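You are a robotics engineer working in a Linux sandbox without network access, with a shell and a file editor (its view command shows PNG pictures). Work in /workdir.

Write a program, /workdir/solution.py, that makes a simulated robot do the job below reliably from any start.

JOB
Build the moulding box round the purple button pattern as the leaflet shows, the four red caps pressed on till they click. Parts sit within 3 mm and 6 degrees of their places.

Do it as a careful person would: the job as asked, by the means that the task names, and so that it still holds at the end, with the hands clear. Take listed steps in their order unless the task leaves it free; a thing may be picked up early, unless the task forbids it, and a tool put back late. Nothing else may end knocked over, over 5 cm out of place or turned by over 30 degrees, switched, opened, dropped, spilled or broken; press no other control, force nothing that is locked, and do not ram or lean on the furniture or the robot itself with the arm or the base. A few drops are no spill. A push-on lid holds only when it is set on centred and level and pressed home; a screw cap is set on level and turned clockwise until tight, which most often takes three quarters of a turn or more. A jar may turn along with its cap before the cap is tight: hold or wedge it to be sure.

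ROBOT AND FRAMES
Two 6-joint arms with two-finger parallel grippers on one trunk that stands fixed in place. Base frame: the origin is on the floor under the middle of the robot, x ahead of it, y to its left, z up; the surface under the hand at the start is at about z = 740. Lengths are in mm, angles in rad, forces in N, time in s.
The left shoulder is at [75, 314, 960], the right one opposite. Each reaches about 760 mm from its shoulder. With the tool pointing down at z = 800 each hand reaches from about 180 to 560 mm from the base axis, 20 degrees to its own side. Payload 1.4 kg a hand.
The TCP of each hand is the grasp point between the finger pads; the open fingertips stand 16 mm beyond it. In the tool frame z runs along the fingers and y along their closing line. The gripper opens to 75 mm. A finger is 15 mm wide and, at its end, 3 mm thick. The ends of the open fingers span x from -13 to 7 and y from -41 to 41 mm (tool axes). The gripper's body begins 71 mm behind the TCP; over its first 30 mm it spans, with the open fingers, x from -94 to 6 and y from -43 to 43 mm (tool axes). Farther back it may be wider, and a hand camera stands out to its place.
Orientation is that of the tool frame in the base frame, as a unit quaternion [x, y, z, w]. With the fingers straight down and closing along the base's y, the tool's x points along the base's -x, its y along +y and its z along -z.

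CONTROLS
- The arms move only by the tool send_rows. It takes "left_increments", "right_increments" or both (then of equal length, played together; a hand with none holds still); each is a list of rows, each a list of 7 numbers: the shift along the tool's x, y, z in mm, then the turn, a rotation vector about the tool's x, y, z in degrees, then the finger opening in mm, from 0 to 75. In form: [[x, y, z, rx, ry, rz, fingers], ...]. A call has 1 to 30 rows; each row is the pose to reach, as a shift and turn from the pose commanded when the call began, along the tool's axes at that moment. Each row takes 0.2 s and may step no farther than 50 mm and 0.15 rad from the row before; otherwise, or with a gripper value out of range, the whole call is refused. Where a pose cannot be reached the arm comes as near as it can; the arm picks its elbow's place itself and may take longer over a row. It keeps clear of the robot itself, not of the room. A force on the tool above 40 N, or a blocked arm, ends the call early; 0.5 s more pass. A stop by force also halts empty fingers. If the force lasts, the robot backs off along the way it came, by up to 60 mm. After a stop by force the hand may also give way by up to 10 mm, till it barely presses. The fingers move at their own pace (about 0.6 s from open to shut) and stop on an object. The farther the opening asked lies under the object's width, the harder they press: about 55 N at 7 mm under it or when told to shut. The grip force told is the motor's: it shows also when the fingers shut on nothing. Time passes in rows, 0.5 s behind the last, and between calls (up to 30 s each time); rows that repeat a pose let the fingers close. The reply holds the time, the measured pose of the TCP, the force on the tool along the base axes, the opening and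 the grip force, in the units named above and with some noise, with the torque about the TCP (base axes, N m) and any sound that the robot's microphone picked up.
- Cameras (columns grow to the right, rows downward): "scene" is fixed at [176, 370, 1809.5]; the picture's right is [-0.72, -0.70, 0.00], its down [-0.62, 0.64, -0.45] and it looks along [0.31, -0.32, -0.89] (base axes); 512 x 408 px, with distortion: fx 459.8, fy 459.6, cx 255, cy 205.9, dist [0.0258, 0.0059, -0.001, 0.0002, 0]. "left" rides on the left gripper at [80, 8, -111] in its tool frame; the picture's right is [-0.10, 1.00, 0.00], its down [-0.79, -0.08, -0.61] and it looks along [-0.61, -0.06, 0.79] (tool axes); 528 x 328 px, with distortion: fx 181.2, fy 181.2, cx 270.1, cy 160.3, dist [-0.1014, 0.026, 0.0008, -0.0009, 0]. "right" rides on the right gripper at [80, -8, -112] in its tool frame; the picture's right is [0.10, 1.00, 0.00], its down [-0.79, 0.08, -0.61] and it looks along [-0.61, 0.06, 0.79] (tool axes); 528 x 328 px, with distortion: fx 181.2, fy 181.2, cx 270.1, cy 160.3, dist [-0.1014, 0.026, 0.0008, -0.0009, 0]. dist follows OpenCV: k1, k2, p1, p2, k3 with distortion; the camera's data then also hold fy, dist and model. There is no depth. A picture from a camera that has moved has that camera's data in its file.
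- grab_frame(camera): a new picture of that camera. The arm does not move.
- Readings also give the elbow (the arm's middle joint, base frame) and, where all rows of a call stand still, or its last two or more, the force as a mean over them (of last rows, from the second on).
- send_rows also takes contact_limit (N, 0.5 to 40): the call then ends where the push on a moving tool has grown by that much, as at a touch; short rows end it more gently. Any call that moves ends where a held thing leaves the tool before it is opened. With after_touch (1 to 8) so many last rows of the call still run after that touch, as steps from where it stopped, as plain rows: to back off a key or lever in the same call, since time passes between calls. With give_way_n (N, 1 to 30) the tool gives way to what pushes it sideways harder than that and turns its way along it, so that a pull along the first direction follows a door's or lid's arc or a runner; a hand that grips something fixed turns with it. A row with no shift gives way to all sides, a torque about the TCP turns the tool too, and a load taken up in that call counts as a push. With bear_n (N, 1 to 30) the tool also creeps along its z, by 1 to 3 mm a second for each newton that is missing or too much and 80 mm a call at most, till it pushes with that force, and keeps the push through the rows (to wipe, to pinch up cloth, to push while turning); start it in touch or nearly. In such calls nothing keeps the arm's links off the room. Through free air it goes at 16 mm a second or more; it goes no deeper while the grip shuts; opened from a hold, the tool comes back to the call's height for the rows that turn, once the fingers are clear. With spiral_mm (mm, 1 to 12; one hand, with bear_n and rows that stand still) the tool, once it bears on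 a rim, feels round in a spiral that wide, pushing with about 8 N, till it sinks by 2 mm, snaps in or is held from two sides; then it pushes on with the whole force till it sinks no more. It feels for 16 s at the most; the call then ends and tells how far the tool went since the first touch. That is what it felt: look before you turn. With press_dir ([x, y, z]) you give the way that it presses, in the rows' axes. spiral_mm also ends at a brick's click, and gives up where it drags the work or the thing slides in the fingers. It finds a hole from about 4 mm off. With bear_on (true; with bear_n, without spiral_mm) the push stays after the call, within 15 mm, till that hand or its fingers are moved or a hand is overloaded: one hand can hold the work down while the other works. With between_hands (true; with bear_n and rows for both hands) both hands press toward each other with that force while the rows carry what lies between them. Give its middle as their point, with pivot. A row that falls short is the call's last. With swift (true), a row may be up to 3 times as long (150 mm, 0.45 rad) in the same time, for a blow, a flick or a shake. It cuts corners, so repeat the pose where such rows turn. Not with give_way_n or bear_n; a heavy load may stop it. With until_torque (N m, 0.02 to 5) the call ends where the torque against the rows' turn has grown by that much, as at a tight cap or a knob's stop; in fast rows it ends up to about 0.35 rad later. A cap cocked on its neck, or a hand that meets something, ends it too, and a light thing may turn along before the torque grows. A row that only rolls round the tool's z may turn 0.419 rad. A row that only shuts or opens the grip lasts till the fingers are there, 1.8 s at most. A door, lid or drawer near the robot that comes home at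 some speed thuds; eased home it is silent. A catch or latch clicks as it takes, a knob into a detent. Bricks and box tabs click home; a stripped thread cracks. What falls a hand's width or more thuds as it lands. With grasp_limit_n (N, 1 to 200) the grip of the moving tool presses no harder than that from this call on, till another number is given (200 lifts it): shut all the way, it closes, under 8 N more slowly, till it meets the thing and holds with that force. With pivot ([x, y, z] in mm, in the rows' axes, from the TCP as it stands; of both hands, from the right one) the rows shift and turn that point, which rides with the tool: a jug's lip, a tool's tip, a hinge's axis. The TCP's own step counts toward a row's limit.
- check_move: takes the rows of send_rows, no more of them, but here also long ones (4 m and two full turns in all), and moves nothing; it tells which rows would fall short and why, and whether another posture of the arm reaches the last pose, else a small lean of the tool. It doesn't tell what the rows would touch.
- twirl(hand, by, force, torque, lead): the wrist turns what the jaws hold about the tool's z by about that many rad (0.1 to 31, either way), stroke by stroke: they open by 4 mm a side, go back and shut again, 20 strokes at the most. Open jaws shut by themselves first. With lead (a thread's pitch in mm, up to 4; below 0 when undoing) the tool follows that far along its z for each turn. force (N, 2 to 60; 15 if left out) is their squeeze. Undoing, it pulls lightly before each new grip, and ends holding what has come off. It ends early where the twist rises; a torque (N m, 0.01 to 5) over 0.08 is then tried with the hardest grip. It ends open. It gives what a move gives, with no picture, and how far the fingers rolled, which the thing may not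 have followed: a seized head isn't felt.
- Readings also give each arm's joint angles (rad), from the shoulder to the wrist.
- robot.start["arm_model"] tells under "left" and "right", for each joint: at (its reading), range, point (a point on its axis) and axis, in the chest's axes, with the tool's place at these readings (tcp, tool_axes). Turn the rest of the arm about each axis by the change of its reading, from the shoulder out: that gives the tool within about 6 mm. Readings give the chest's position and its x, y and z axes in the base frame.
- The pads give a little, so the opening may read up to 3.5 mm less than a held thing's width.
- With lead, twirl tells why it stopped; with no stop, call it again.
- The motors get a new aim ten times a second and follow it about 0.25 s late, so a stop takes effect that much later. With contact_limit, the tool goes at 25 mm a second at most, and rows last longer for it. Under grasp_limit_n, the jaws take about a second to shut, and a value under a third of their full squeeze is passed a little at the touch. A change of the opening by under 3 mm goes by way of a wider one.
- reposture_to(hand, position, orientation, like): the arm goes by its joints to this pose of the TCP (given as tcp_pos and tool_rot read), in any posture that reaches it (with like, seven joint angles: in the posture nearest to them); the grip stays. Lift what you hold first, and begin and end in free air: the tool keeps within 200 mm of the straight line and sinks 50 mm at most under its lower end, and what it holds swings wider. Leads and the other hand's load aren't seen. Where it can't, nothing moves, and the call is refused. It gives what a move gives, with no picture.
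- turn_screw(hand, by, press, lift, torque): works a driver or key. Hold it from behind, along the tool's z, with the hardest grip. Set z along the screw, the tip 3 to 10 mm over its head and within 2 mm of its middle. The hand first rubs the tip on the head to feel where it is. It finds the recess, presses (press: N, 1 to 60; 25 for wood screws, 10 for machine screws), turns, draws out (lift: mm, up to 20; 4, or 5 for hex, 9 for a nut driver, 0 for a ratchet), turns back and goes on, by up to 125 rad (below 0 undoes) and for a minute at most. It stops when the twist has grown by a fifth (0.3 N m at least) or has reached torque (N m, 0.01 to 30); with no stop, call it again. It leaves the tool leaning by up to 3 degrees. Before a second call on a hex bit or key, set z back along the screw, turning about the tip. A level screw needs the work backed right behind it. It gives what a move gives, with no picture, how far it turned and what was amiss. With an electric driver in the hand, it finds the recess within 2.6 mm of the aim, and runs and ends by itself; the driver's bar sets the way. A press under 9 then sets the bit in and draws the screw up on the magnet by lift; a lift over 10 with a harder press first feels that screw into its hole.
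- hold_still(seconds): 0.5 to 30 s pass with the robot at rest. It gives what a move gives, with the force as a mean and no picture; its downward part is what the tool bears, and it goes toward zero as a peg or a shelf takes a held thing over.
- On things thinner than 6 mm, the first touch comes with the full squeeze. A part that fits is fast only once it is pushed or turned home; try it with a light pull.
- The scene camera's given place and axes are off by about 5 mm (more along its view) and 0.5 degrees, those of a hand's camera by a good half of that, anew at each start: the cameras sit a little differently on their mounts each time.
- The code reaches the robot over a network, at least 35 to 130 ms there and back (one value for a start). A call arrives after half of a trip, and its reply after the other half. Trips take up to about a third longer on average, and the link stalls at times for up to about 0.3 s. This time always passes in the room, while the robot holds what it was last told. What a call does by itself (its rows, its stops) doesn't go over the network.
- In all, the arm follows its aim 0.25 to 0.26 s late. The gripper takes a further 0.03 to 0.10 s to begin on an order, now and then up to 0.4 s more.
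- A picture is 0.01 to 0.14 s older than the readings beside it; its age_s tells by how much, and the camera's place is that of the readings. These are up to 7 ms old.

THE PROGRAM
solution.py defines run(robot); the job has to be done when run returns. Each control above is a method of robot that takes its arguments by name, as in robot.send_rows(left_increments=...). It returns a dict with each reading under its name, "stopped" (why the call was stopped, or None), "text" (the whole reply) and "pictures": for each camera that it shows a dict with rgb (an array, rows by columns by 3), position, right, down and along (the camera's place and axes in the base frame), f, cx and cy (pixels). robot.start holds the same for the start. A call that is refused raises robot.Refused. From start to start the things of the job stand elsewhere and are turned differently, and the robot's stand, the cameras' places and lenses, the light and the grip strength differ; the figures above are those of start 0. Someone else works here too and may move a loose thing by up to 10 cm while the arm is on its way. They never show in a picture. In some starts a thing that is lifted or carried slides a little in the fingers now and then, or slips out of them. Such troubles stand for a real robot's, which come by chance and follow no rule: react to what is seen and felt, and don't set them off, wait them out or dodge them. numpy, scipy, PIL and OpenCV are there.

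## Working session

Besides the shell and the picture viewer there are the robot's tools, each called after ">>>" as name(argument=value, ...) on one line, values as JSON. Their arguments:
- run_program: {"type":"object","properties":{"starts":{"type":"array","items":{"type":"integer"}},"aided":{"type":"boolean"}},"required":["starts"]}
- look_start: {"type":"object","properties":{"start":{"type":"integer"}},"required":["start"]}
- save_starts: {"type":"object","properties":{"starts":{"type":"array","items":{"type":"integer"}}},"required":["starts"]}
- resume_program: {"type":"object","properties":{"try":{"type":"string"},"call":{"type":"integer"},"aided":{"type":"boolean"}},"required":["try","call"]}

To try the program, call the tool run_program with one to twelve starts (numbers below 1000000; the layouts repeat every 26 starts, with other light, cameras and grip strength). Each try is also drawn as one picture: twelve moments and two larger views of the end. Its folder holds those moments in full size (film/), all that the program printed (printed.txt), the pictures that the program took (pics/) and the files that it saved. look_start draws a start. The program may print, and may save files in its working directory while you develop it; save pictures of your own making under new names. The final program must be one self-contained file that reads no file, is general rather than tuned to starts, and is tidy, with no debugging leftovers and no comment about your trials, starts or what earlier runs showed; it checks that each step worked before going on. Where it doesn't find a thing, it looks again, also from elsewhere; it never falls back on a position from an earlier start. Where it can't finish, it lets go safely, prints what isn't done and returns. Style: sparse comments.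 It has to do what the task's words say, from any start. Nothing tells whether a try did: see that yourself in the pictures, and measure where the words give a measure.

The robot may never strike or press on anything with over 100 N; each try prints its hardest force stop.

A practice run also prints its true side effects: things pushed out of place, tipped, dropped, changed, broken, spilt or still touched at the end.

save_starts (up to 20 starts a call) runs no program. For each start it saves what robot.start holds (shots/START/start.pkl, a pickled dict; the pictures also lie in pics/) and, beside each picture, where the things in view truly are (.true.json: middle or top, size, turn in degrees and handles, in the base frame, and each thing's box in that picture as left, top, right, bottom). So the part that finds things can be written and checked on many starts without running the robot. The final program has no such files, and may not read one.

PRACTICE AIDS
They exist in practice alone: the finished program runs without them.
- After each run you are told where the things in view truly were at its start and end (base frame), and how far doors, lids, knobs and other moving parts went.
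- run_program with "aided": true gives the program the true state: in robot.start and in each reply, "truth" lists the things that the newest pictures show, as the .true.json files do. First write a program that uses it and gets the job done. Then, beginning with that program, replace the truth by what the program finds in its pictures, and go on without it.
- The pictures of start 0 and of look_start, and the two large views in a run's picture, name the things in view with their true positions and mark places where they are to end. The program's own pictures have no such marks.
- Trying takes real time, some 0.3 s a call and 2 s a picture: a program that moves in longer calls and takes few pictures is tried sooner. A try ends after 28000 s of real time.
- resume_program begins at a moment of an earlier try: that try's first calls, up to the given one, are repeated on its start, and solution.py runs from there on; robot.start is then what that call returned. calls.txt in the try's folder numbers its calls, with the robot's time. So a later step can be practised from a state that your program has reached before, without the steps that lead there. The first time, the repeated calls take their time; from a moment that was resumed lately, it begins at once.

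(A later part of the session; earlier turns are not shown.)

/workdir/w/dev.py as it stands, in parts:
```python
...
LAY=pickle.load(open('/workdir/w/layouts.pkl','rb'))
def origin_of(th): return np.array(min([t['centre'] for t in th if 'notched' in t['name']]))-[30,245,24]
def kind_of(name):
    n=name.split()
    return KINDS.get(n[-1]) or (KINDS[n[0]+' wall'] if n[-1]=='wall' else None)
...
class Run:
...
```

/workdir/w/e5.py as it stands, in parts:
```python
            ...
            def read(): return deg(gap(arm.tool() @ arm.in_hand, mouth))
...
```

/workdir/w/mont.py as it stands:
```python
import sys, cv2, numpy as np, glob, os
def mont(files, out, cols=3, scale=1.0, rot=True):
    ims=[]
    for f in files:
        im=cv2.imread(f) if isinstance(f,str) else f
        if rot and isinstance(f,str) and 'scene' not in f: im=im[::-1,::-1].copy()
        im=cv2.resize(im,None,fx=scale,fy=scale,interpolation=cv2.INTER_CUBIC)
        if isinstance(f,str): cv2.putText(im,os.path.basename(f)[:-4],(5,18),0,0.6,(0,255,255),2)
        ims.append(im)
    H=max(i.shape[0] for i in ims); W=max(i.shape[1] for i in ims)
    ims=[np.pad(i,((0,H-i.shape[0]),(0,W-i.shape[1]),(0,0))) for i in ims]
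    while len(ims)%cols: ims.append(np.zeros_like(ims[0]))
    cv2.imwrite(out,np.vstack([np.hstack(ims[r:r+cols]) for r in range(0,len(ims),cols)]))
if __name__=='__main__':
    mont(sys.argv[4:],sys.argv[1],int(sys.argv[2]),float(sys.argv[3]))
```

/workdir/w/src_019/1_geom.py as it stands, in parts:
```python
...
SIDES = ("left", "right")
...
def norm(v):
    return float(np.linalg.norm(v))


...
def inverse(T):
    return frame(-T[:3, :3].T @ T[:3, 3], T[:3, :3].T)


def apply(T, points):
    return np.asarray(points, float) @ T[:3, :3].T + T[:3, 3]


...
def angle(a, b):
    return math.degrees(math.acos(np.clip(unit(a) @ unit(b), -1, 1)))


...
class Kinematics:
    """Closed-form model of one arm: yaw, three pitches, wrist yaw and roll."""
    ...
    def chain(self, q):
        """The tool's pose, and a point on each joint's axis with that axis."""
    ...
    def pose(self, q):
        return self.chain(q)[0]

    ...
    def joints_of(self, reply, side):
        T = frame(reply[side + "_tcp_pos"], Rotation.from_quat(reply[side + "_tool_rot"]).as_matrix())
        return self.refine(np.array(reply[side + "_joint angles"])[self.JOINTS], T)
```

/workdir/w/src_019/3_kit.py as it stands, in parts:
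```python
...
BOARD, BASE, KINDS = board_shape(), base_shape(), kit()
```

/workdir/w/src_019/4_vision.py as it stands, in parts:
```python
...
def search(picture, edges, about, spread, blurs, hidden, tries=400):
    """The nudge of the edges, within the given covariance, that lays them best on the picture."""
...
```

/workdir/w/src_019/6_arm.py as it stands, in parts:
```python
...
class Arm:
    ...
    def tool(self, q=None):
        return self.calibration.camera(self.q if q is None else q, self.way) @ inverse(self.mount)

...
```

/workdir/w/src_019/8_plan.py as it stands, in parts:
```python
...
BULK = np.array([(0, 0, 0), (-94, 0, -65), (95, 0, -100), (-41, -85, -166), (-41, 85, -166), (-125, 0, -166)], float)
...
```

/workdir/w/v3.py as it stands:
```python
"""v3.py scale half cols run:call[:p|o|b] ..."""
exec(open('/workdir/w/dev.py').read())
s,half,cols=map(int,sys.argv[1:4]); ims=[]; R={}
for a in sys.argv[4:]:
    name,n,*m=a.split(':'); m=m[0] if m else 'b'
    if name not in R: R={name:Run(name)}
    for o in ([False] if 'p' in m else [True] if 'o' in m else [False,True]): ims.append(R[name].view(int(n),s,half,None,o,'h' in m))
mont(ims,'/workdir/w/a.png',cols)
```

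View /workdir/w/a.png

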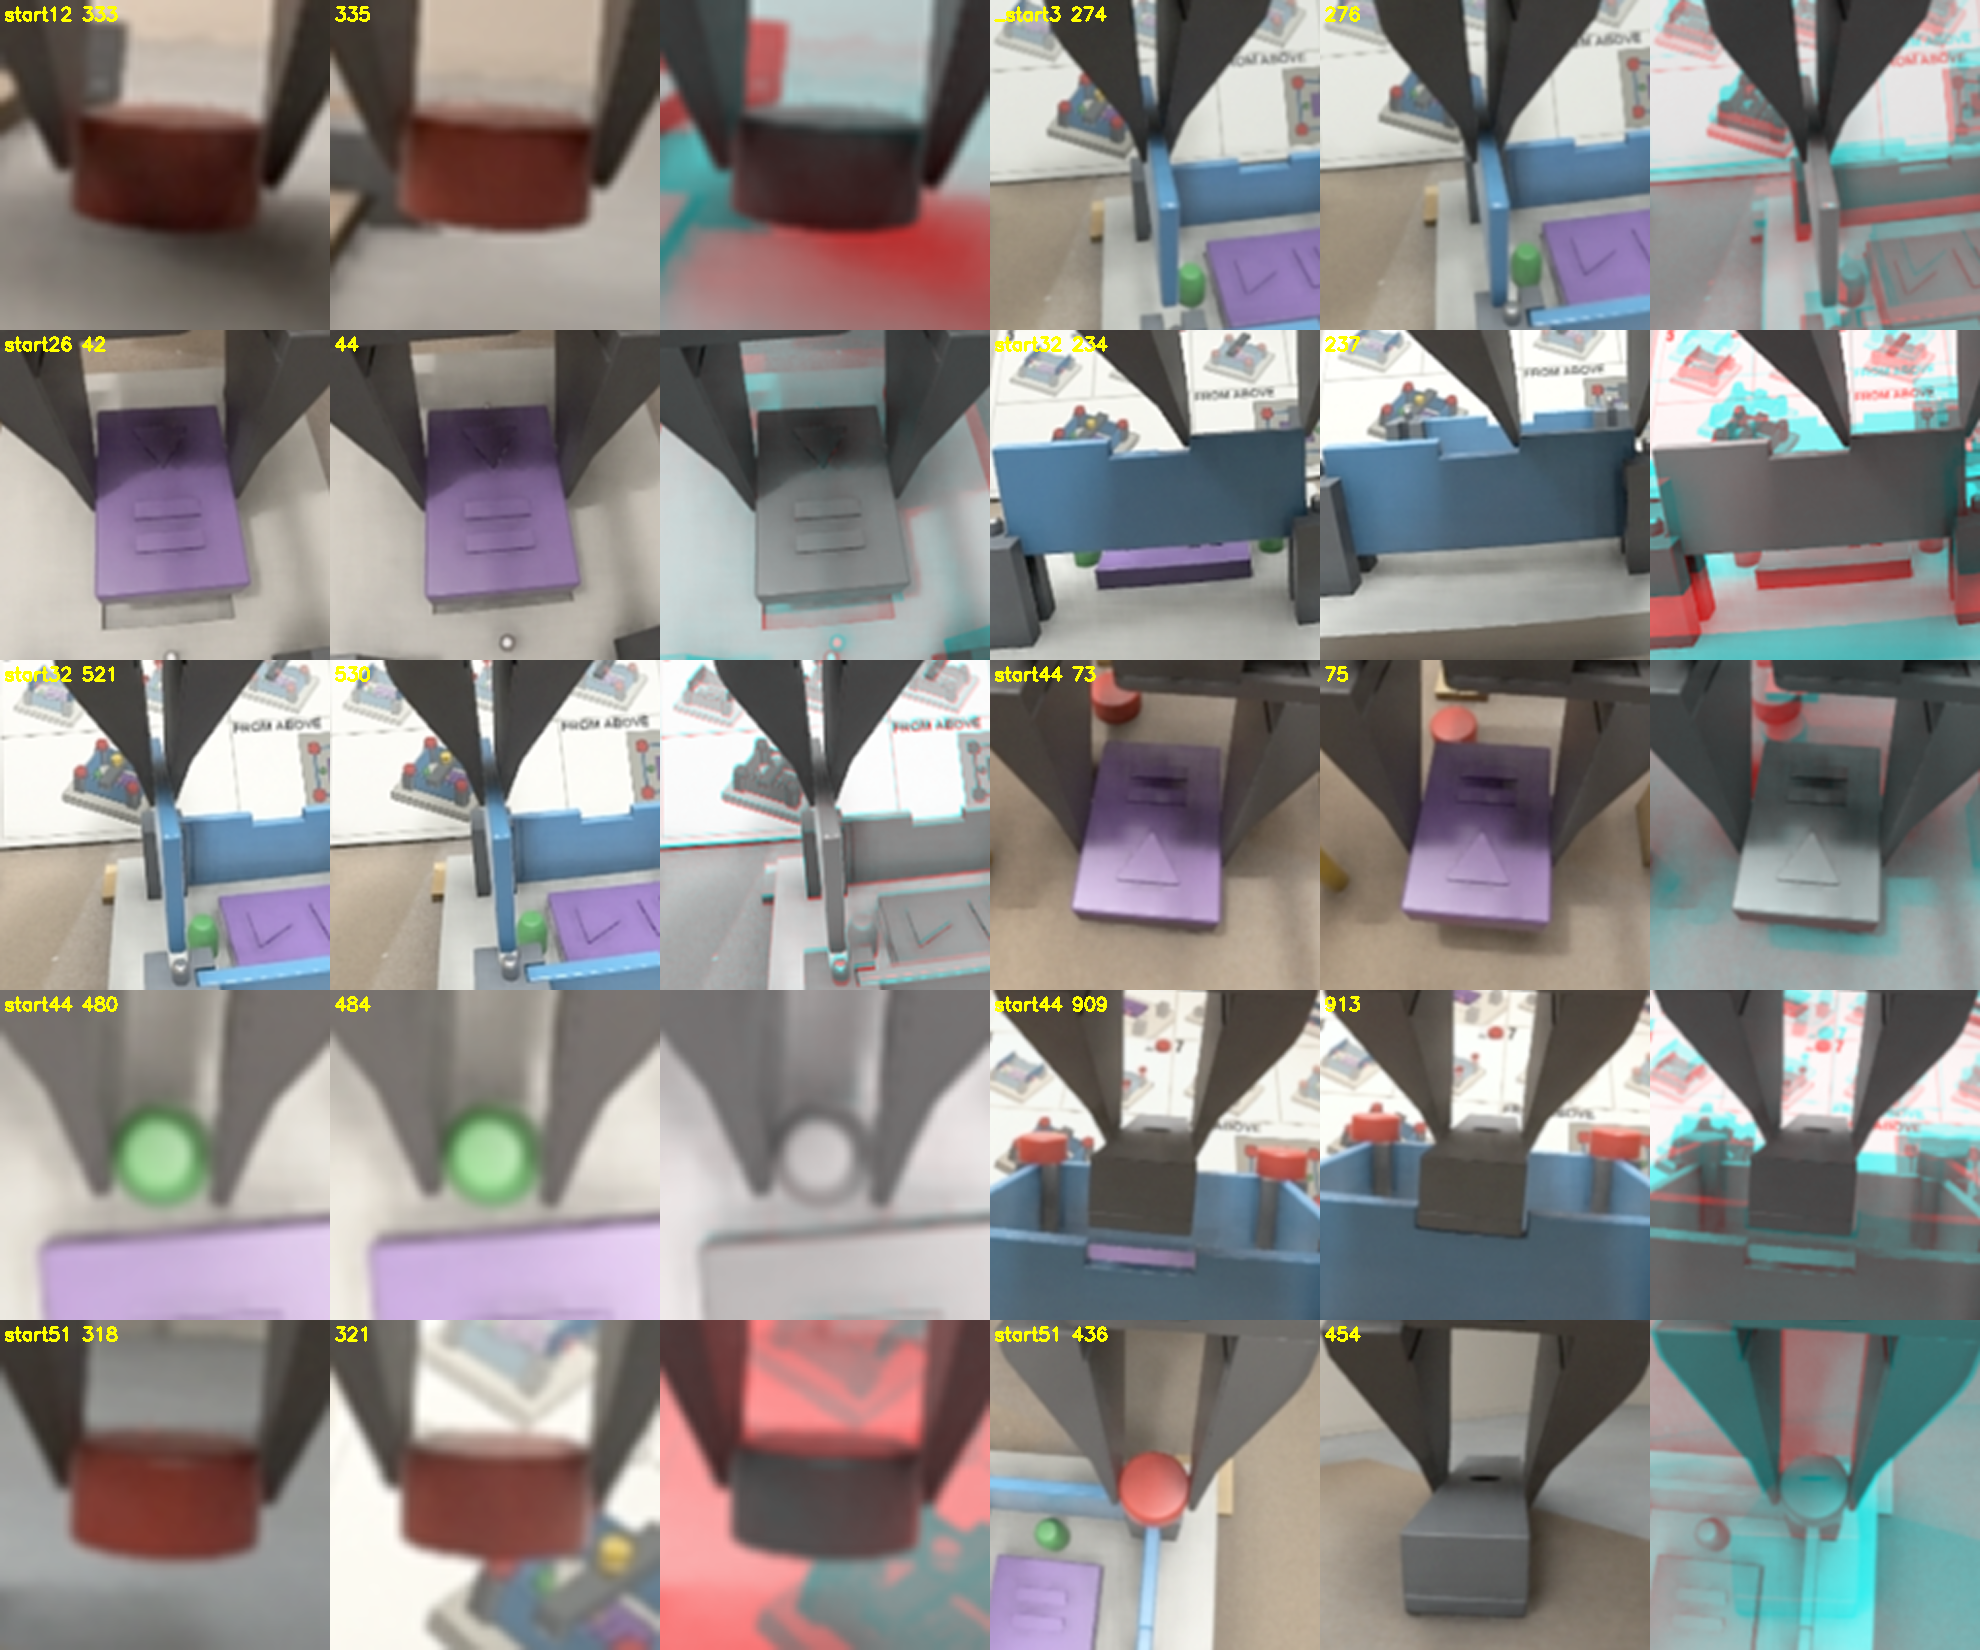

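```bash
cd /workdir; cat w/t2.py; cat > w/t4.py <<'E'
"""real slides: the true middle of the held part in the (fitted) tool frame, from aided runs"""
exec(open('/workdir/w/dev.py').read())
for name in sys.argv[1:]:
    try: r=Run(name)
    except Exception as e: print(name,e); continue
    th0=r.log[0][2].get('truth')
    if not th0: continue
    last=None; b=None
    for n in sorted(r.kept):
        k=r.kept[n]; t=r.log[n-r.first][2].get('truth')
        if not k['held']: last=None; continue
        if b is None: b=np.r_[origin_of(LAY[int(name.split('start')[1])%26])]
        kind=KINDS[k['held'][0]]; tool=k['tool']; mid=apply(tool@k['held'][1],kind.middle)
        T=t if isinstance(t,list) else sum(t.values(),[])
        c=[np.array(x['centre'])-b for x in T if kind_of(x['name']) is kind]
        if not c: continue
        c=min(c,key=lambda v:norm(v-mid)); loc=apply(inverse(tool),c)
        if last is not None and norm(loc-last)>2.2: print(name,n,kind.name,'tool',loc-last,'world',tool[:3,:3]@(loc-last),'lean',round(angle(tool[:3,2],-Z)))
        last=loc
E
python3 w/t4.py $(cd runs; ls -d 01[5-8]_*) 2>&1 | head -40
```

```text
exec(open('/workdir/w/dev.py').read())
for run in sys.argv[1:]:
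    log,kept=pickle.load(open(f'/workdir/runs/{run}/log.pkl','rb'))
    b=origin_of(log[0][2]['truth']) if 'truth' in log[0][2] else None
    slid={int(l[1:].split()[0]) for l in open(f'/workdir/runs/{run}/trace.txt') if 'SLID' in l}
    last=None
    for n,k in kept.items():
        if not k['held']: last=None; continue
        name,ih=k['held']; kind=KINDS[name]; P=k['tool']@ih
        c=apply(P,(kind.shape.corners.min(0)+kind.shape.corners.max(0))/2)
        th=[t for t in log[n][2]['truth'] if kind_of(t['name']) is kind]
        if not th: continue
        t=min(th,key=lambda t:norm(t['centre']-b-c)); e=c-(t['centre']-b+[0,0,0.5])
        ray=unit(c-k['pose'][:3,3])
        if last!=name: print('\n',name,'ray',ray,end=': ')
        last=name
        print(f"{n}{'S' if n in slid else ''}[{e[0]:.1f} {e[1]:.1f} {e[2]:.1f} t{angle(P[:3,2],Z):.0f}/{t.get('tilt',0):.0f}]",end=' ')
015_start10 59 cone tool [-0.67  3.12  0.21] world [-3.1   0.68 -0.37] lean 3
015_start10 61 cone tool [ 1.4  -2.56 -0.59] world [ 2.56 -1.38  0.62] lean 1
015_start10 88 cone tool [-0.84  2.87 -0.09] world [-2.87  0.83 -0.14] lean 4
015_start10 90 cone tool [ 0.76 -3.29 -0.16] world [ 3.29 -0.78  0.21] lean 1
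015_start10 99 cone tool [-0.54  3.65  0.45] world [-3.61  0.53 -0.74] lean 4
015_start13 49 pattern tool [-0.31 -2.35 -0.75] world [-2.36 -0.39  0.67] lean 5
015_start13 55 pattern tool [ 2.88 -1.68  0.95] world [-1.68  2.98 -0.57] lean 7
015_start13 57 pattern tool [-3.01  2.2  -1.  ] world [ 2.21 -3.08  0.72] lean 12
015_start13 60 pattern tool [ 2.09 -1.   -0.77] world [-1.1   1.92  1.04] lean 9
015_start13 62 pattern tool [-2.82  1.    0.75] world [ 1.03 -2.66 -1.17] lean 9
015_start13 84 pattern tool [-1.1  -2.41 -0.01] world [-2.37 -1.15 -0.24] lean 9
015_start13 86 pattern tool [1.21 2.94 0.27] world [ 2.95  1.21 -0.17] lean 6
015_start13 94 pattern tool [-1.5  -2.34  0.21] world [-2.28 -1.53 -0.51] lean 8
015_start13 96 pattern tool [1.03 2.63 0.31] world [ 2.63  1.06 -0.21] lean 7
015_start13 104 pattern tool [-1.93 -3.33  0.06] world [-3.28 -1.95 -0.5 ] lean 9
015_start14 71 short wall tool [ 3.27 -1.24 -0.12] world [-2.51 -1.26 -2.08] lean 42
015_start14 73 short wall tool [-0.49 -2.44  1.36] world [ 1.27 -2.44 -0.69] lean 40
015_start14 77 short wall tool [-2.55  2.49 -3.77] world [-1.17  2.38  4.45] lean 50
015_start14 82 short wall tool [-0.95  1.55  1.83] world [ 1.95  1.51 -0.78] lean 41
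015_start16 46 short wall tool [ 2.52  1.89 -0.5 ] world [-2.3   1.88 -1.14] lean 37
015_start16 48 short wall tool [-2.21 -2.13  0.91] world [ 2.36 -2.11  0.49] lean 36
015_start16 59 short wall tool [ 2.63  1.61 -0.16] world [-2.14  1.55 -1.61] lean 41
015_start16 61 short wall tool [-3.06 -1.8   0.3 ] world [ 2.62 -1.79  1.62] lean 38
015_start16 72 short wall tool [2.31 0.92 0.  ] world [-1.73  0.84 -1.57] lean 42
015_start16 74 short wall tool [-2.19 -1.56  0.03] world [ 1.7  -1.55  1.39] lean 41
015_start16 94 short wall tool [1.91 1.6  0.48] world [-1.03  1.57 -1.71] lean 46
015_start17 55 notched wall tool [ 3.5   0.52 -2.41] world [-4.22  0.52 -0.49] lean 41
015_start17 68 notched wall tool [ 3.06  1.32 -0.32] world [-2.23  1.26 -2.16] lean 49
015_start17 70 notched wall tool [-3.16 -0.79  0.68] world [ 2.64 -0.78  1.89] lean 48
015_start17 93 notched wall tool [-1.75 -1.3   1.21] world [ 2.06 -1.3   0.52] lean 48
015_start17 101 notched wall tool [ 3.6   0.75 -6.3 ] world [-7.25  0.78  0.28] lean 58
015_start20 39 cap tool [-1.05  1.55  1.77] world [ 2.05  1.22 -0.97] lean 31
015_start20 287 cap tool [-2.34  1.    0.36] world [ 1.41 -2.09 -0.5 ] lean 3
015_start20 289 cap tool [ 2.89 -1.02 -0.35] world [-1.58  2.56  0.67] lean 9
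015_start21 70 notched wall tool [ 2.96  0.52 -0.06] world [-2.04  0.5  -2.15] lean 48
015_start21 72 notched wall tool [-2.46 -0.97  0.25] world [ 1.89 -1.    1.57] lean 46
015_start21 83 notched wall tool [ 1.86  1.38 -0.51] world [-1.64  1.38 -1.02] lean 48
015_start21 85 notched wall tool [-2.57 -1.31  1.02] world [ 2.52 -1.33  1.11] lean 46
015_start3 70 cap tool [ 1.87 -0.41 -1.25] world [-1.8  -1.41 -0.14] lean 37
015_start5 74 cap tool [ 3.09 -0.1  -1.57] world [-2.93  1.43 -1.17] lean 47
```

```bash
cd /workdir; python3 w/t4.py $(cd runs; ls -d 01[678]_*) 2>&1 | head -40;  grep -E "gauge|wide|shut|DELIV" runs/018_start3/trace.txt | awk -F'[][ ]' '$2>=262 && $2<=282' | cut -c1-120
```

```text
017_start13 653 pattern tool [ 1.97 -0.28  1.54] world [-0.26  2.17 -1.25] lean 8
017_start13 657 pattern tool [-1.89  1.14 -1.52] world [ 1.13 -2.09  1.25] lean 9
017_start16 84 short wall tool [6.4  2.46 2.93] world [-3.63  2.53 -6.  ] lean 34
017_start16 93 short wall tool [-6.2  -2.35 -2.53] world [ 3.72 -2.34  5.56] lean 34
017_start16 102 short wall tool [5.82 2.78 8.61] world [ -0.72   1.83 -10.57] lean 30
017_start16 111 short wall tool [-1.64 -1.01 -1.16] world [ 0.84 -0.84  1.91] lean 31
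017_start16 120 short wall tool [9.52 4.49 1.88] world [-7.29  3.8  -6.84] lean 31
017_start16 132 short wall tool [-13.63  -5.84 -10.29] world [ 7.07 -4.82 15.89] lean 29
017_start16 171 short wall tool [-3.57 -0.4  -1.53] world [ 2.4  -0.16  3.07] lean 29
017_start16 182 short wall tool [3.02 0.05 1.87] world [-1.81 -0.16 -3.05] lean 28
017_start16 253 short wall tool [-8.13 -2.88 -2.96] world [ 5.76 -2.39  6.66] lean 29
017_start16 262 short wall tool [7.41 2.74 3.08] world [-4.97  2.65 -6.33] lean 29
017_start16 271 short wall tool [2.2  0.9  0.57] world [-1.62  0.86 -1.62] lean 31
017_start16 285 short wall tool [-2.21 -1.23 -0.76] world [ 1.57 -1.21  1.75] lean 30
017_start16 484 short wall tool [4.69 1.17 1.4 ] world [-3.2   1.26 -3.68] lean 33
017_start16 493 short wall tool [-4.78 -0.97 -1.39] world [ 3.16 -1.03  3.83] lean 35
017_start16 578 short wall tool [6.59 3.68 2.  ] world [-4.49  3.78 -5.14] lean 33
017_start16 585 short wall tool [-5.59 -3.44 -2.06] world [ 3.48 -3.47  4.81] lean 35
017_start20 40 cap tool [-1.34  2.27  1.02] world [ 2.58  1.13 -0.16] lean 31
017_start3 82 cap tool [-0.26  1.67  1.76] world [1.81 1.63 0.  ] lean 82
017_start5 157 cap tool [ 0.95  3.07 -0.55] world [-0.07  3.21 -0.53] lean 57
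017_start5 189 cap tool [ 1.04 -3.07 -1.31] world [-2.62 -2.11 -0.96] lean 86
017_start5 192 cap tool [-3.88 -0.47  3.89] world [ 4.25 -0.54  3.47] lean 84
017_start5 307 cap tool [ 0.78 -2.51  0.98] world [ 1.07 -2.42 -0.9 ] lean 84
017_start5 334 cap tool [ 0.37 -2.32 -3.08] world [-2.78 -2.69 -0.21] lean 85
017_start5 351 cap tool [-1.76 -1.53  0.6 ] world [ 0.83 -1.47  1.72] lean 83
017_start5 360 cap tool [1.8  1.34 1.6 ] world [-0.33  1.4  -2.35] lean 48
017_start5 429 cap tool [ 1.54 -2.42 -2.  ] world [-0.31 -3.29  1.13] lean 26
017_start5 431 cap tool [-2.11  0.82  1.15] world [ 1.42  2.11 -0.05] lean 28
018_start12 447 bridge tool [-0.99  1.76  1.97] world [ 2.16  1.75 -0.48] lean 48
018_start3 274 short wall tool [1.48 0.07 4.81] world [ 0.64  0.09 -4.99] lean 24
[268 449s] shut 0.87 5.00 6
[269 449s] gauge 0.74 0.99 86 [-0.1  -0.04 -0.05  0.02  0.51 -0.08]
[271 452s] gauge 0.65 0.90 84 [-0.08 -0.31  0.11  0.1   0.27 -0.08]
[271 452s] DELIVER True [ 0. 68. 20.] tilt 0.00 lean 24.73 depth 48.00
[274 461s] gauge 0.58 0.69 78 [-0.44  0.07 -0.47 -1.01 -0.08 -0.41]
[274 461s]   wide 0.67 0.78 79 [-0.48 -0.05 -3.55 -0.78  0.02 -0.39]
[276 463s] gauge 0.55 0.55 77 [-0.08  0.08 -0.34 -1.28 -0.16 -0.38]
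[276 463s]   wide 0.63 0.74 79 [-0.9   0.04 -3.19 -0.96 -0.32 -0.28]
[281 469s] gauge 0.66 0.74 82 [ 0.01 -0.09 -0.06 -0.05  0.09 -0.23]
[281 469s]   wide 0.65 0.76 82 [ 0.33 -0.07 -0.29 -0.07  0.52 -0.18]
```

```bash
cd /workdir; grep -E "FETCH|TEXT|found|NO ROUTE" runs/019_start33/trace.txt | awk -F'[][ ]' '$2>=607' | cut -c1-330 | head -12; grep -h "robot's body\|out of reach" runs/01[6-9]_*/trace.txt | wc -l;  grep -l "robot's body\|out of reach" runs/01[6-9]_*/trace.txt; grep -E "PECK|FEEL|SLID|CHECK" runs/019_start32/trace.txt | awk -F'[][ ]' '$2>=252 && $2<=495' | cut -c1-110
```

```text
[608 852s] found cap [ -52.17 -379.6     2.83] 20.16
[608 852s] found cap [-128.77 -243.91    7.01] 0.00
[608 852s] FETCH cone right 7.62 [-210.72  144.21   -0.62] lean 48.01 opening 34 rise 27.21
[613 876s] TEXT right hand out of reach, approached as far as the arm can: row 6 (row 6: the arm would meet the robot's body; short by 10.0 mm and 0.017 rad)
[614 876s] FETCH cone left 14.70 [-210.72  144.21   -0.62] lean 42.01 opening 34 rise 27.26
[618 900s] TEXT left hand out of reach, approached as far as the arm can: row 21 (row 21: the arm would meet the robot's body; short by 14.0 mm and 0.017 rad)
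[619 901s] FETCH cone right 15.62 [-210.72  144.21   -0.62] lean 48.01 opening 34 rise 27.21
[623 925s] TEXT right hand out of reach, approached as far as the arm can: row 6 (row 6: the arm would meet the robot's body; short by 11.0 mm and 0.017 rad)
[624 926s] FETCH cone left 22.73 [-210.72  144.21   -0.62] lean 42.01 opening 34 rise 27.26
[628 951s] TEXT left hand out of reach, approached as far as the arm can: row 21 (row 21: the arm would meet the robot's body; short by 17.0 mm and 0.035 rad)
[629 952s] FETCH cone right 23.62 [-210.72  144.21   -0.62] lean 48.01 opening 34 rise 27.21
[633 977s] TEXT right hand out of reach, approached as far as the arm can: row 6 (row 6: the arm would meet the robot's body; short by 13.0 mm and 0.017 rad)
16
runs/017_start11/trace.txt
runs/017_start20/trace.txt
runs/019_start33/trace.txt
[257 450s] SLID [-0.78 -0.23  0.55 -0.77  0.25 -1.29]
[260 454s] PECK 0 0 read [-2.17  0.94 -1.64]
[263 457s] FEEL [ 1.82 -0.24 -0.3  -0.74 -0.62  0.3 ] read [ 1.62 -0.18 -1.25]
[284 481s] PECK 0 0.80 read [-1.5   0.32 -0.86]
[287 484s] FEEL [ 2.25  0.2  -0.57 -0.36 -0.48  0.21] read [ 2.31  0.47 -0.43]
[314 512s] PECK 0 -0.80 read [-1.1   1.69 -0.27]
[317 516s] FEEL [ 2.39  0.47 -0.58 -0.28 -0.5   0.16] read [ 2.31  0.38 -0.78]
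[331 532s] PECK 1.50 0 read [-1.41 -0.17 -0.07]
[334 536s] FEEL [ 2.24  0.45 -0.68 -0.13 -0.46  0.15] read [ 2.36  0.67 -0.48]
[349 552s] PECK -1.50 0 read [ 1.78  0.08 -1.56]
[352 556s] FEEL [ 2.   -0.09 -0.62  0.4  -0.18  0.02] read [ 2.79  0.58 -0.67]
[362 567s] PECK 0 1.70 read [-0.15 -0.92 -1.13]
[365 571s] FEEL [ 1.9  -0.14 -0.8   0.26 -0.21  0.28] read [ 1.94 -0.08 -1.2 ]
[373 580s] PECK 0 -1.70 read [ 1.11  0.64 -1.16]
[376 584s] FEEL [ 2.04  0.47 -1.3   0.61 -0.86  0.21] read [ 2.7   1.41 -0.75]
[386 595s] PECK 3 0 read [-2.81 -0.6   1.08]
[389 598s] FEEL [ 0.27 -0.81 -2.    0.15 -0.79 -0.36] read [ 0.51 -1.16 -0.86]
[407 619s] PECK -3 0 read [ 3.85 -0.53  4.31]
[410 622s] FEEL [ 2.67 -1.17  3.82  1.27 -0.89 -0.05] read [4.52 0.94 4.93]
[426 650s] PECK 0 0 read [1.57 0.15 0.73]
[429 653s] FEEL [ 3.8  -0.88  2.   -1.12  0.01  0.27] read [ 2.7  -0.23  2.56]
[448 673s] PECK 0 0.80 read [ -2.09  -0.65 -10.32]
[450 674s] FEEL [ -0.36  -1.04 -10.02  -1.35   0.23  -0.18] read [-1.23 -0.68 -9.99]
[453 676s] FEEL [-0.2  -1.04  1.18 -1.19 -0.41 -0.04] read [-0.78 -0.53  0.89]
[485 732s] PECK 0 0 read [-0.06  0.   -3.05]
[488 735s] FEEL [  0.42  -0.16 -13.49  -0.09   0.81   0.08] read [  0.59   0.02 -12.7 ]
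[491 739s] FEEL [ 0.54 -0.22 -6.86 -0.62  0.21  0.1 ] read [ 0.38  0.1  -6.88]
[495 744s] CHECK short wall 0.94 1.00 52 [ 0.12 -0.37  0.71] [ 0.06 -0.11 -0.37 -0.31  0.64 -0.05]
```

```bash
cd /workdir; ls runs/019_start33/film runs/019_start33/pics | head -24; cat runs/019_start33/printed.txt | head
```

```text
runs/019_start33/film:
00_0s.png
01_35s.png
02_84s.png
03_127s.png
04_198s.png
05_301s.png
06_374s.png
07_515s.png
08_707s.png
09_853s.png
10_1007s.png
11_1188s.png

runs/019_start33/pics:
000_left.json
000_left.png
000_right.json
000_right.png
000_scene.json
000_scene.png
006_scene.json
006_scene.png
009_left.json
Stopped: the cone would not go into its place
Not done: cone, notched wall, notched wall, short wall, short wall, cap, cap, cap, cap, bridge, pin
cpu 327 calls 672
```

```bash
cd /workdir; grep -E "gauge|wide|ALIGN" runs/019_start32/trace.txt | awk -F'[][ ]' '$2>=249 && $2<=290' | cut -c1-100; python3 w/v3.py 4 75 3 019_start32:259:o 019_start32:263:p 019_start32:263:o 019_start32:287:p 019_start32:484:o 019_start32:488:p
```

```text
[250 433s] gauge 0.87 0.87 71 [-0.26  0.06  0.11 -0.07  0.54 -0.35]
[252 436s] gauge 1.00 0.94 69 [-0.32 -0.06  0.19  0.03  0.63 -0.65]
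[255 448s] gauge 0.96 0.84 67 [-0.06 -0.33  0.09 -0.77 -0.01 -0.99]
[255 448s]   wide 0.91 0.85 67 [ 0.62 -0.33  5.59 -0.89 -8.85 -0.76]
[257 450s] gauge 0.95 0.80 83 [-0.02 -0.15  0.09 -0.23 -0.1  -0.71]
[257 450s]   wide 0.93 1.00 70 [-0.78 -0.23  0.55 -0.77  0.25 -1.29]
[257 450s] ALIGN [ 4.15 -3.73  2.22 -0.22 -0.94  0.22]
[259 451s] gauge 0.98 0.93 83 [ 0.02 -0.12  0.02 -0.   -0.03  0.06]
[259 451s] ALIGN [ 0.24  0.32  2.11  0.94 -0.02 -0.16]
[263 457s] gauge 0.97 0.98 74 [ 0.07 -0.11  0.01  0.27 -0.04  0.1 ]
[266 461s] gauge 0.94 0.99 84 [ 0.07 -0.11 -0.07  0.16 -0.02  0.04]
[266 461s] ALIGN [ 2.87 -3.63  0.52 -0.09 -0.8  -0.24]
[275 470s] gauge 0.95 0.82 66 [-0.11 -0.24 -0.01  0.01 -0.02  0.09]
[275 470s]   wide 0.92 0.86 84 [ -4.66  -0.18   4.53  -0.02 -12.79   0.23]
[275 470s] ALIGN [ 1.26  0.05  4.36  0.91 -0.27  0.  ]
[283 479s] gauge 0.97 0.90 77 [-0.02 -0.18  0.04 -0.02 -0.04  0.02]
[283 479s] ALIGN [ 0.07 -0.3   2.39  0.79 -0.05  0.07]
[287 484s] gauge 0.96 0.98 73 [ 0.08 -0.11 -0.19  0.31  0.09  0.08]
[290 488s] gauge 0.94 0.99 80 [ 0.08 -0.1   0.02  0.18 -0.07  0.04]
[290 488s] ALIGN [ 3.25 -2.96  3.68 -0.3  -0.56 -0.19]
```

View /workdir/w/a.png

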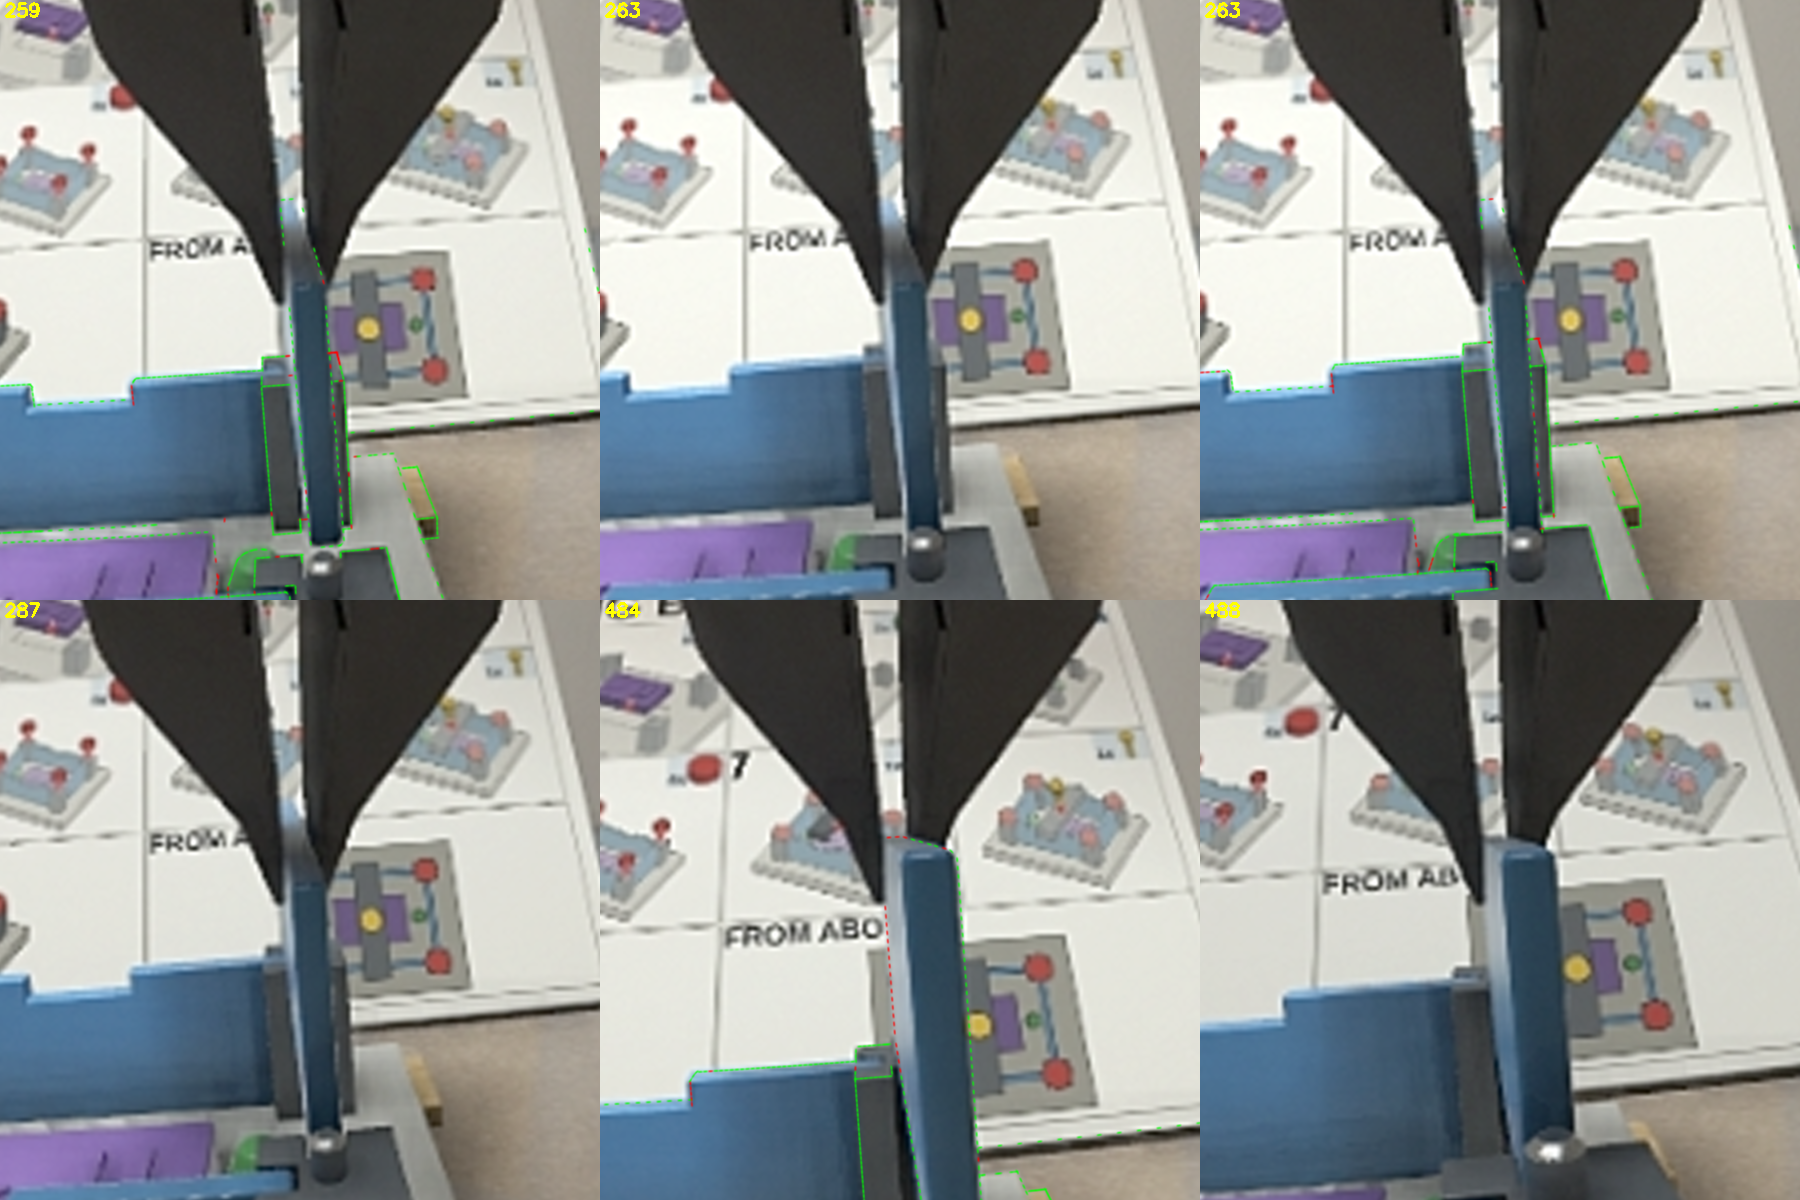

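```bash
cd /workdir; cat > w/pk.py <<'E'
import sys,re,glob,collections
T=collections.defaultdict(list)
for f in sum((sorted(glob.glob(f'/workdir/runs/{a}*/trace.txt')) for a in sys.argv[1:]),[]):
    kind=None; cur=None; s=f.split('start')[1].split('/')[0]
    for l in open(f):
        m=re.search(r'FETCH (\D+) (left|right)',l)
        if m: kind=m.group(1); side=m.group(2)[0]
        if 'DELIVER' in l:
            cur=None
            if 'True' in l:
                cur=[s,side,round(float(l.split('lean')[1].split()[0])),0,'']; T[kind].append(cur)
        if 'PECK' in l and cur: cur[3]+=1
        if 'CHECK' in l and cur: cur[4]='+'
        if 'UNSEATED' in l and cur: cur[4]='U'
for k,v in T.items():
    v=[c for c in v if c[3]]
    print(k,len(v),'first:',sum(c[3]==1 and c[4]=='+' for c in v),' others:',' '.join(f'{s}{h}/{l}°:{n}{e}' for s,h,l,n,e in v if n!=1 or e!='+'))
E
python3 w/pk.py 018 019
```

```text
pattern 16 first: 13  others: 26l/7°:1 32l/38°:2+ 44r/16°:9
cone 28 first: 20  others: 33l/12°:1U 33l/20°:9 33l/28°:9 33l/8°:9 33l/29°:1 48l/39°:1 48l/27°:2+ 49r/55°:4+
notched wall 17 first: 15  others: 49l/53°:2+ 51l/33°:2+
short wall 17 first: 15  others: 26l/18°:2+ 32l/42°:9
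cap 32 first: 31  others: 32l/24°:2+
bridge 8 first: 6  others: 41l/12°:2+ 44r/49°:4+
pin 8 first: 8  others: 
```

```bash
cd /workdir; cat > w/t5.py <<'E'
exec(open('/workdir/w/dev.py').read())
for name in ['019_start33','017_start11','017_start20']:
    r=Run(name); S=r.log[0][2]
    for i,(f,kw,rep) in enumerate(r.log):
        if "robot's body" in rep['text']:
            side='left' if 'left_increments' in kw else 'right'
            K=Kinematics(S['arm_model'][side],S['chest position']); q=K.joints_of(rep,side); T,pts,ax=K.chain(q)
            print(name[-7:],i,side,'q',q,'tcp',T[:3,3].round(),'elbow',pts[2].round(),'wrist',pts[3].round(),'knuckle',pts[4].round(), 'hand',K.hand.round())
E
python3 w/t5.py | awk 'NR<=4 || NR>12'; python3 -c "
import cv2
a=cv2.imread('/workdir/runs/019_start33/film/10_1007s.png'); b=cv2.imread('/workdir/runs/019_start33/film/00_0s.png'); print(a.shape); cv2.imwrite('/workdir/w/a.png',cv2.hconcat([a,b]))"
```

```text
start33 613 right q [1.22 0.92 1.07 0.91 2.34 1.22] tcp [318. 158. 857.] elbow [ 138.  -84. 1120.] wrist [ 223.  150. 1076.] knuckle [ 229.  167. 1005.] hand [ 44.   0. 166.]
start33 618 left q [ 0.61 -0.21  2.71  0.01  1.93  0.49] tcp [301. 177. 843.] elbow [  31.  320. 1218.] wrist [ 191.  208. 1058.] knuckle [226. 183. 998.] hand [ 44.   0. 166.]
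start33 623 right q [1.22 0.92 1.07 0.9  2.34 1.22] tcp [317. 158. 857.] elbow [ 138.  -84. 1121.] wrist [ 222.  149. 1076.] knuckle [ 228.  166. 1005.] hand [ 44.   0. 166.]
start33 628 left q [ 0.61 -0.21  2.71 -0.    1.92  0.49] tcp [302. 177. 844.] elbow [  31.  321. 1218.] wrist [ 190.  209. 1057.] knuckle [226. 183. 998.] hand [ 44.   0. 166.]
start33 664 left q [ 0.62 -0.2   2.71  0.01  1.93  0.5 ] tcp [302. 176. 843.] elbow [  33.  319. 1219.] wrist [ 192.  207. 1058.] knuckle [227. 182. 998.] hand [ 44.   0. 166.]
start33 669 right q [1.23 0.92 1.05 0.92 2.34 1.23] tcp [317. 158. 858.] elbow [ 138.  -83. 1119.] wrist [ 222.  151. 1077.] knuckle [ 228.  168. 1005.] hand [ 44.   0. 166.]
start11 26 left q [ 1.16  1.01  1.03  1.12  1.24 -1.84] tcp [ 244. -160.  798.] elbow [ 157.   77. 1101.] wrist [ 254. -149. 1044.] knuckle [ 254. -147.  970.] hand [ 44.   0. 166.]
start20 169 right q [ 0.3  -0.02  2.65  0.06  1.69  0.15] tcp [ 303. -239.  804.] elbow [  73. -296. 1224.] wrist [ 238. -245. 1039.] knuckle [ 268. -236.  973.] hand [ 44.   0. 166.]
(400, 640, 3)
```

View /workdir/w/a.png

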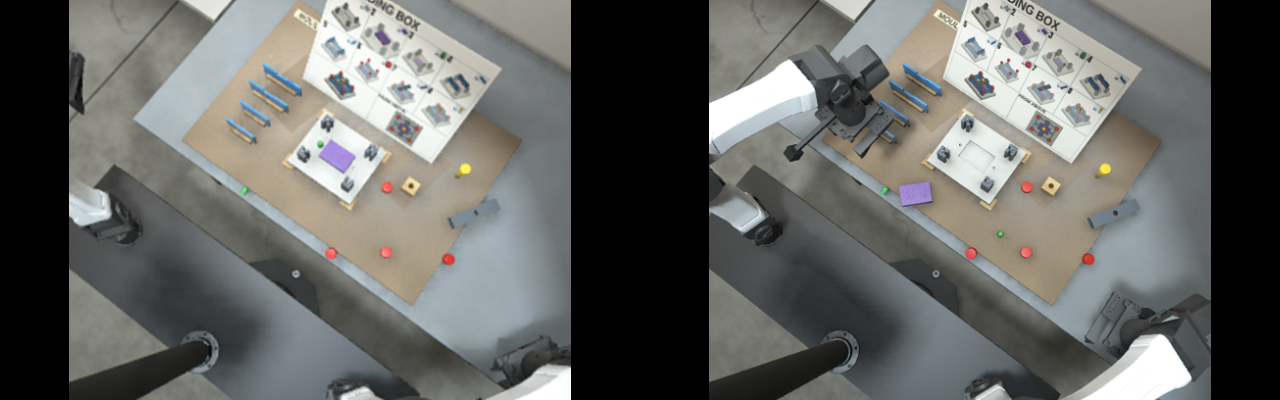

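```bash
cd /workdir; cat > w/t5.py <<'E'
exec(open('/workdir/w/dev.py').read())
np.set_printoptions(precision=0)
rows=[]
for name in ['019_start33','017_start11','017_start20','019_start26','019_start44','019_start37','019_start32','019_start41','019_start51','019_start27']:
    r=Run(name); S=r.log[0][2]; K={s:Kinematics(S['arm_model'][s],S['chest position']) for s in SIDES}; cmd=None; seen=set()
    for i,(f,kw,rep) in enumerate(r.log):
        if f!='send_rows': continue
        side='left' if 'left_increments' in kw else 'right'
        q=K[side].joints_of(rep,side); T=K[side].pose(q); P=apply(T,BULK); j=P[:,0].argmin()
        hit="robot's body" in rep['text']
        key=(hit,side,tuple((P[j]//25).astype(int)))
        if (hit or P[j,0]<175 and abs(P[j,1])<420) and key not in seen:
            seen.add(key); print(name[-7:],i,side,'HIT' if hit else 'ok ',j,P[j],'cam',P[2],[l[-75:] for l in rep['text'].split('\n') if 'body' in l])
    del r
E
python3 w/t5.py; cat w/p1.py
```

```text
start33 613 right HIT 2 [180. 172. 859.] cam [180. 172. 859.] ["row 6: the arm would meet the robot's body; short by 10.0 mm and 0.017 rad)"]
start33 618 left HIT 2 [164. 180. 857.] cam [164. 180. 857.] ["ow 21: the arm would meet the robot's body; short by 14.0 mm and 0.017 rad)"]
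start11 26 left HIT 1 [ 176. -164.  890.] cam [ 364. -138.  863.] [" (row 15: the arm would meet the robot's body; short by 3.0 mm and 0.0 rad)"]
start20 169 right HIT 2 [ 174. -252.  852.] cam [ 174. -252.  852.] ["row 22: the arm would meet the robot's body; short by 8.0 mm and 0.017 rad)"]
start37 100 right ok  2 [ 172. -158.  899.] cam [ 172. -158.  899.] []
start37 102 right ok  2 [ 172. -162.  872.] cam [ 172. -162.  872.] []
start37 108 right ok  2 [ 173. -162.  903.] cam [ 173. -162.  903.] []
start41 10 left ok  2 [ 175.  234. 1005.] cam [ 175.  234. 1005.] []
exec(open('/workdir/w/dev.py').read())
class R: pass
def seats():
    q=turn(Z,90)
    return ([('pattern',frame((0,0,POCKET),turn(Z,-90)))]+[('cone',frame((x,y,PLATE))) for x,y in PEGS]
      +[('notched wall',frame((x,0,PLATE),q)) for x in (52,-52)]+[('short wall',frame((0,y,PLATE))) for y in (-68,68)]
      +[('cap',frame((x,y,POST))) for x,y in POSTS]+[('bridge',frame((0,0,PLATE+NOTCH-4.6))),('pin',frame((0,0,POCKET+16)))])
def setup(i):
    r=R(); r.start=pickle.load(open(f'/workdir/shots/{i}/start.pkl','rb'))
    b,ps=true_parts(i); arms=[Arm(r,s) for s in SIDES]
    for a in arms: a.calibration.stand=frame(-b)
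    bench=Bench(); bench.parts=ps
    for p in ps:
        if p.tilt>50: p.pose=settled(p.kind,p.pose,bench.ground(p))
    return b,bench,arms
def desc(arm,T):
    q=arm.rough_joints(T); return f"{arm.side[0]} lean {angle(T[:3,2],-Z):.0f} bend {q[2]-.24:.2f} j4 {q[4]-1.57:.2f} j5 {q[5]:.2f}"
if __name__=='__main__':
  for i in map(int,sys.argv[1:]):
    b,bench,arms=setup(i); print('== layout',i,b); t=time.process_time()
    for name,seat in seats():
        c=[p for p in bench.parts if p.kind.name==name and p.seat is None]
        if not c: continue
        line=f'{name:12s} '; worst=0
        for hop in range(5):
            r=next_route(arms,bench,c,seat)
            if r is None: p=c[0]; line+=f'NO ROUTE at {p.middle} take {[takings(a,p,bench.ground(p))[1].min() for a in arms]} seat {Route(arms,p,bench.ground(p),seat).direct.min(1)}'; worst=99; break
            cost,arm,T,g=r.first_grasp(); p=r.part; worst=max(worst,cost)
            G,W,_=p.kind.grasps; out=r.release(arm,G[g],W[g]); P=T@inverse(G[g])
            line+=f'[{cost:.1f}] {p.kind.name} w{W[g]:.0f} {desc(arm,T)} rock {angle(P[:3,2],p.pose[:3,2]):.0f} tw {0 if p.kind.round else angle(P[:3,0],p.pose[:3,0]):.0f} -> '
            if out is None: line+='NO RELEASE'; worst=99; break
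            P=out[0]@inverse(G[g]); line+=desc(arm,out[0])
            if out[1]: line+=f' up {P[2,3]-seat[2,3]:.0f} tilt {angle(P[:3,2],Z):.0f}'; break
            line+=f' PARK {P[:3,3]} {heading(P[:3,0]):.0f} tilt {angle(P[:3,2],Z):.0f}\n             '; p.pose=settled(p.kind,P,bench.ground(p))
        p.pose=p.seat=seat
        if worst>6 or hop or len(sys.argv)<4: print(line)
    print('cpu',round(time.process_time()-t))
```

```bash
cd /workdir; grep -E "found bridge" runs/019_start44/trace.txt | head -1; python3 w/v3.py 1 0 3 019_start44:841:p 019_start44:843:p 019_start44:845:p 019_start44:849:p 019_start44:857:o 019_start44:860:p 019_start48:3215:o 019_start48:3222:o 019_start48:3227:o 2>&1 | tail -3; grep -E "locate|look|shut" runs/019_start48/trace.txt | awk -F'[][ ]' '$2>=3212' | cut -c1-130
```

```text
[784 1297s] found bridge [  87.1  -393.68    6.05] 174.75
  File "<string>", line 59, in view
  File "<string>", line 48, in pic
IndexError: list index out of range
[3217 4170s] look right q 1.00 53 [ 3.95  0.68 -1.1   0.01  0.2   0.11] sd [0.9  0.97 0.76 0.39 0.23 0.22]
[3217 4170s] locate cone 1.00 [-1.72  0.2   0.22 -0.74  0.23 -6.93] [-140.81 -417.72   -0.54] 90.72
[3222 4176s] look right q 1.00 56 [ 0.48 -0.21  0.41 -0.01  0.08 -0.04] sd [1.02 0.92 0.59 0.37 0.16 0.23]
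[3222 4176s] locate cone 0.59 [-0.18  0.17  0.07  0.35  1.3  -0.94] [-140.83 -417.59   -0.47] 90.71
[3222 4176s] locate cone 0.57 [-0.24  0.29  0.12  0.36  0.65 -1.34] [-140.82 -417.49   -0.39] 90.54
[3222 4176s] locate cone 0.57 [-0.27  0.28  0.12 -0.01 -0.47 -1.41] [-140.84 -417.5    -0.41] 90.61
[3222 4176s] shut inf 23.10 16
[3228 4200s] look right q 0.92 60 [ 0.06 -0.87  0.47 -0.06  0.01 -0.06] sd [0.94 0.82 1.3  0.21 0.17 0.08]
[3228 4200s] locate cone 1.00 [-2.67  0.13 -0.21 -0.16 -0.23  2.13] [-143.84 -417.51   -0.77] 90.81
[3237 4211s] look right q 0.86 58 [ 0.46 -0.81 -0.07 -0.04  0.09 -0.09] sd [0.9  0.76 1.31 0.21 0.17 0.08]
[3237 4211s] locate cone 0.96 [-0.17  0.27 -0.39  0.46  0.06  0.19] [-144.04 -417.23   -1.08] 90.38
[3244 4219s] look right q 0.82 56 [-0.14 -0.22 -0.31 -0.02  0.03 -0.03] sd [0.86 0.75 1.27 0.21 0.16 0.07]
[3244 4219s] locate cone 0.96 [-0.01 -0.11 -0.12  0.16  0.5  -0.72] [-143.92 -417.37   -1.19] 90.33
[3251 4227s] look right q 0.90 58 [-0.03 -0.03  0.1  -0.05  0.03 -0.01] sd [0.78 0.74 1.22 0.21 0.15 0.07]
[3251 4227s] locate cone 0.97 [ 0.25 -0.03  0.27 -0.09 -0.62  0.06] [-143.68 -417.4    -0.92] 90.28
[3251 4227s] shut 2.80 22.90 16
```

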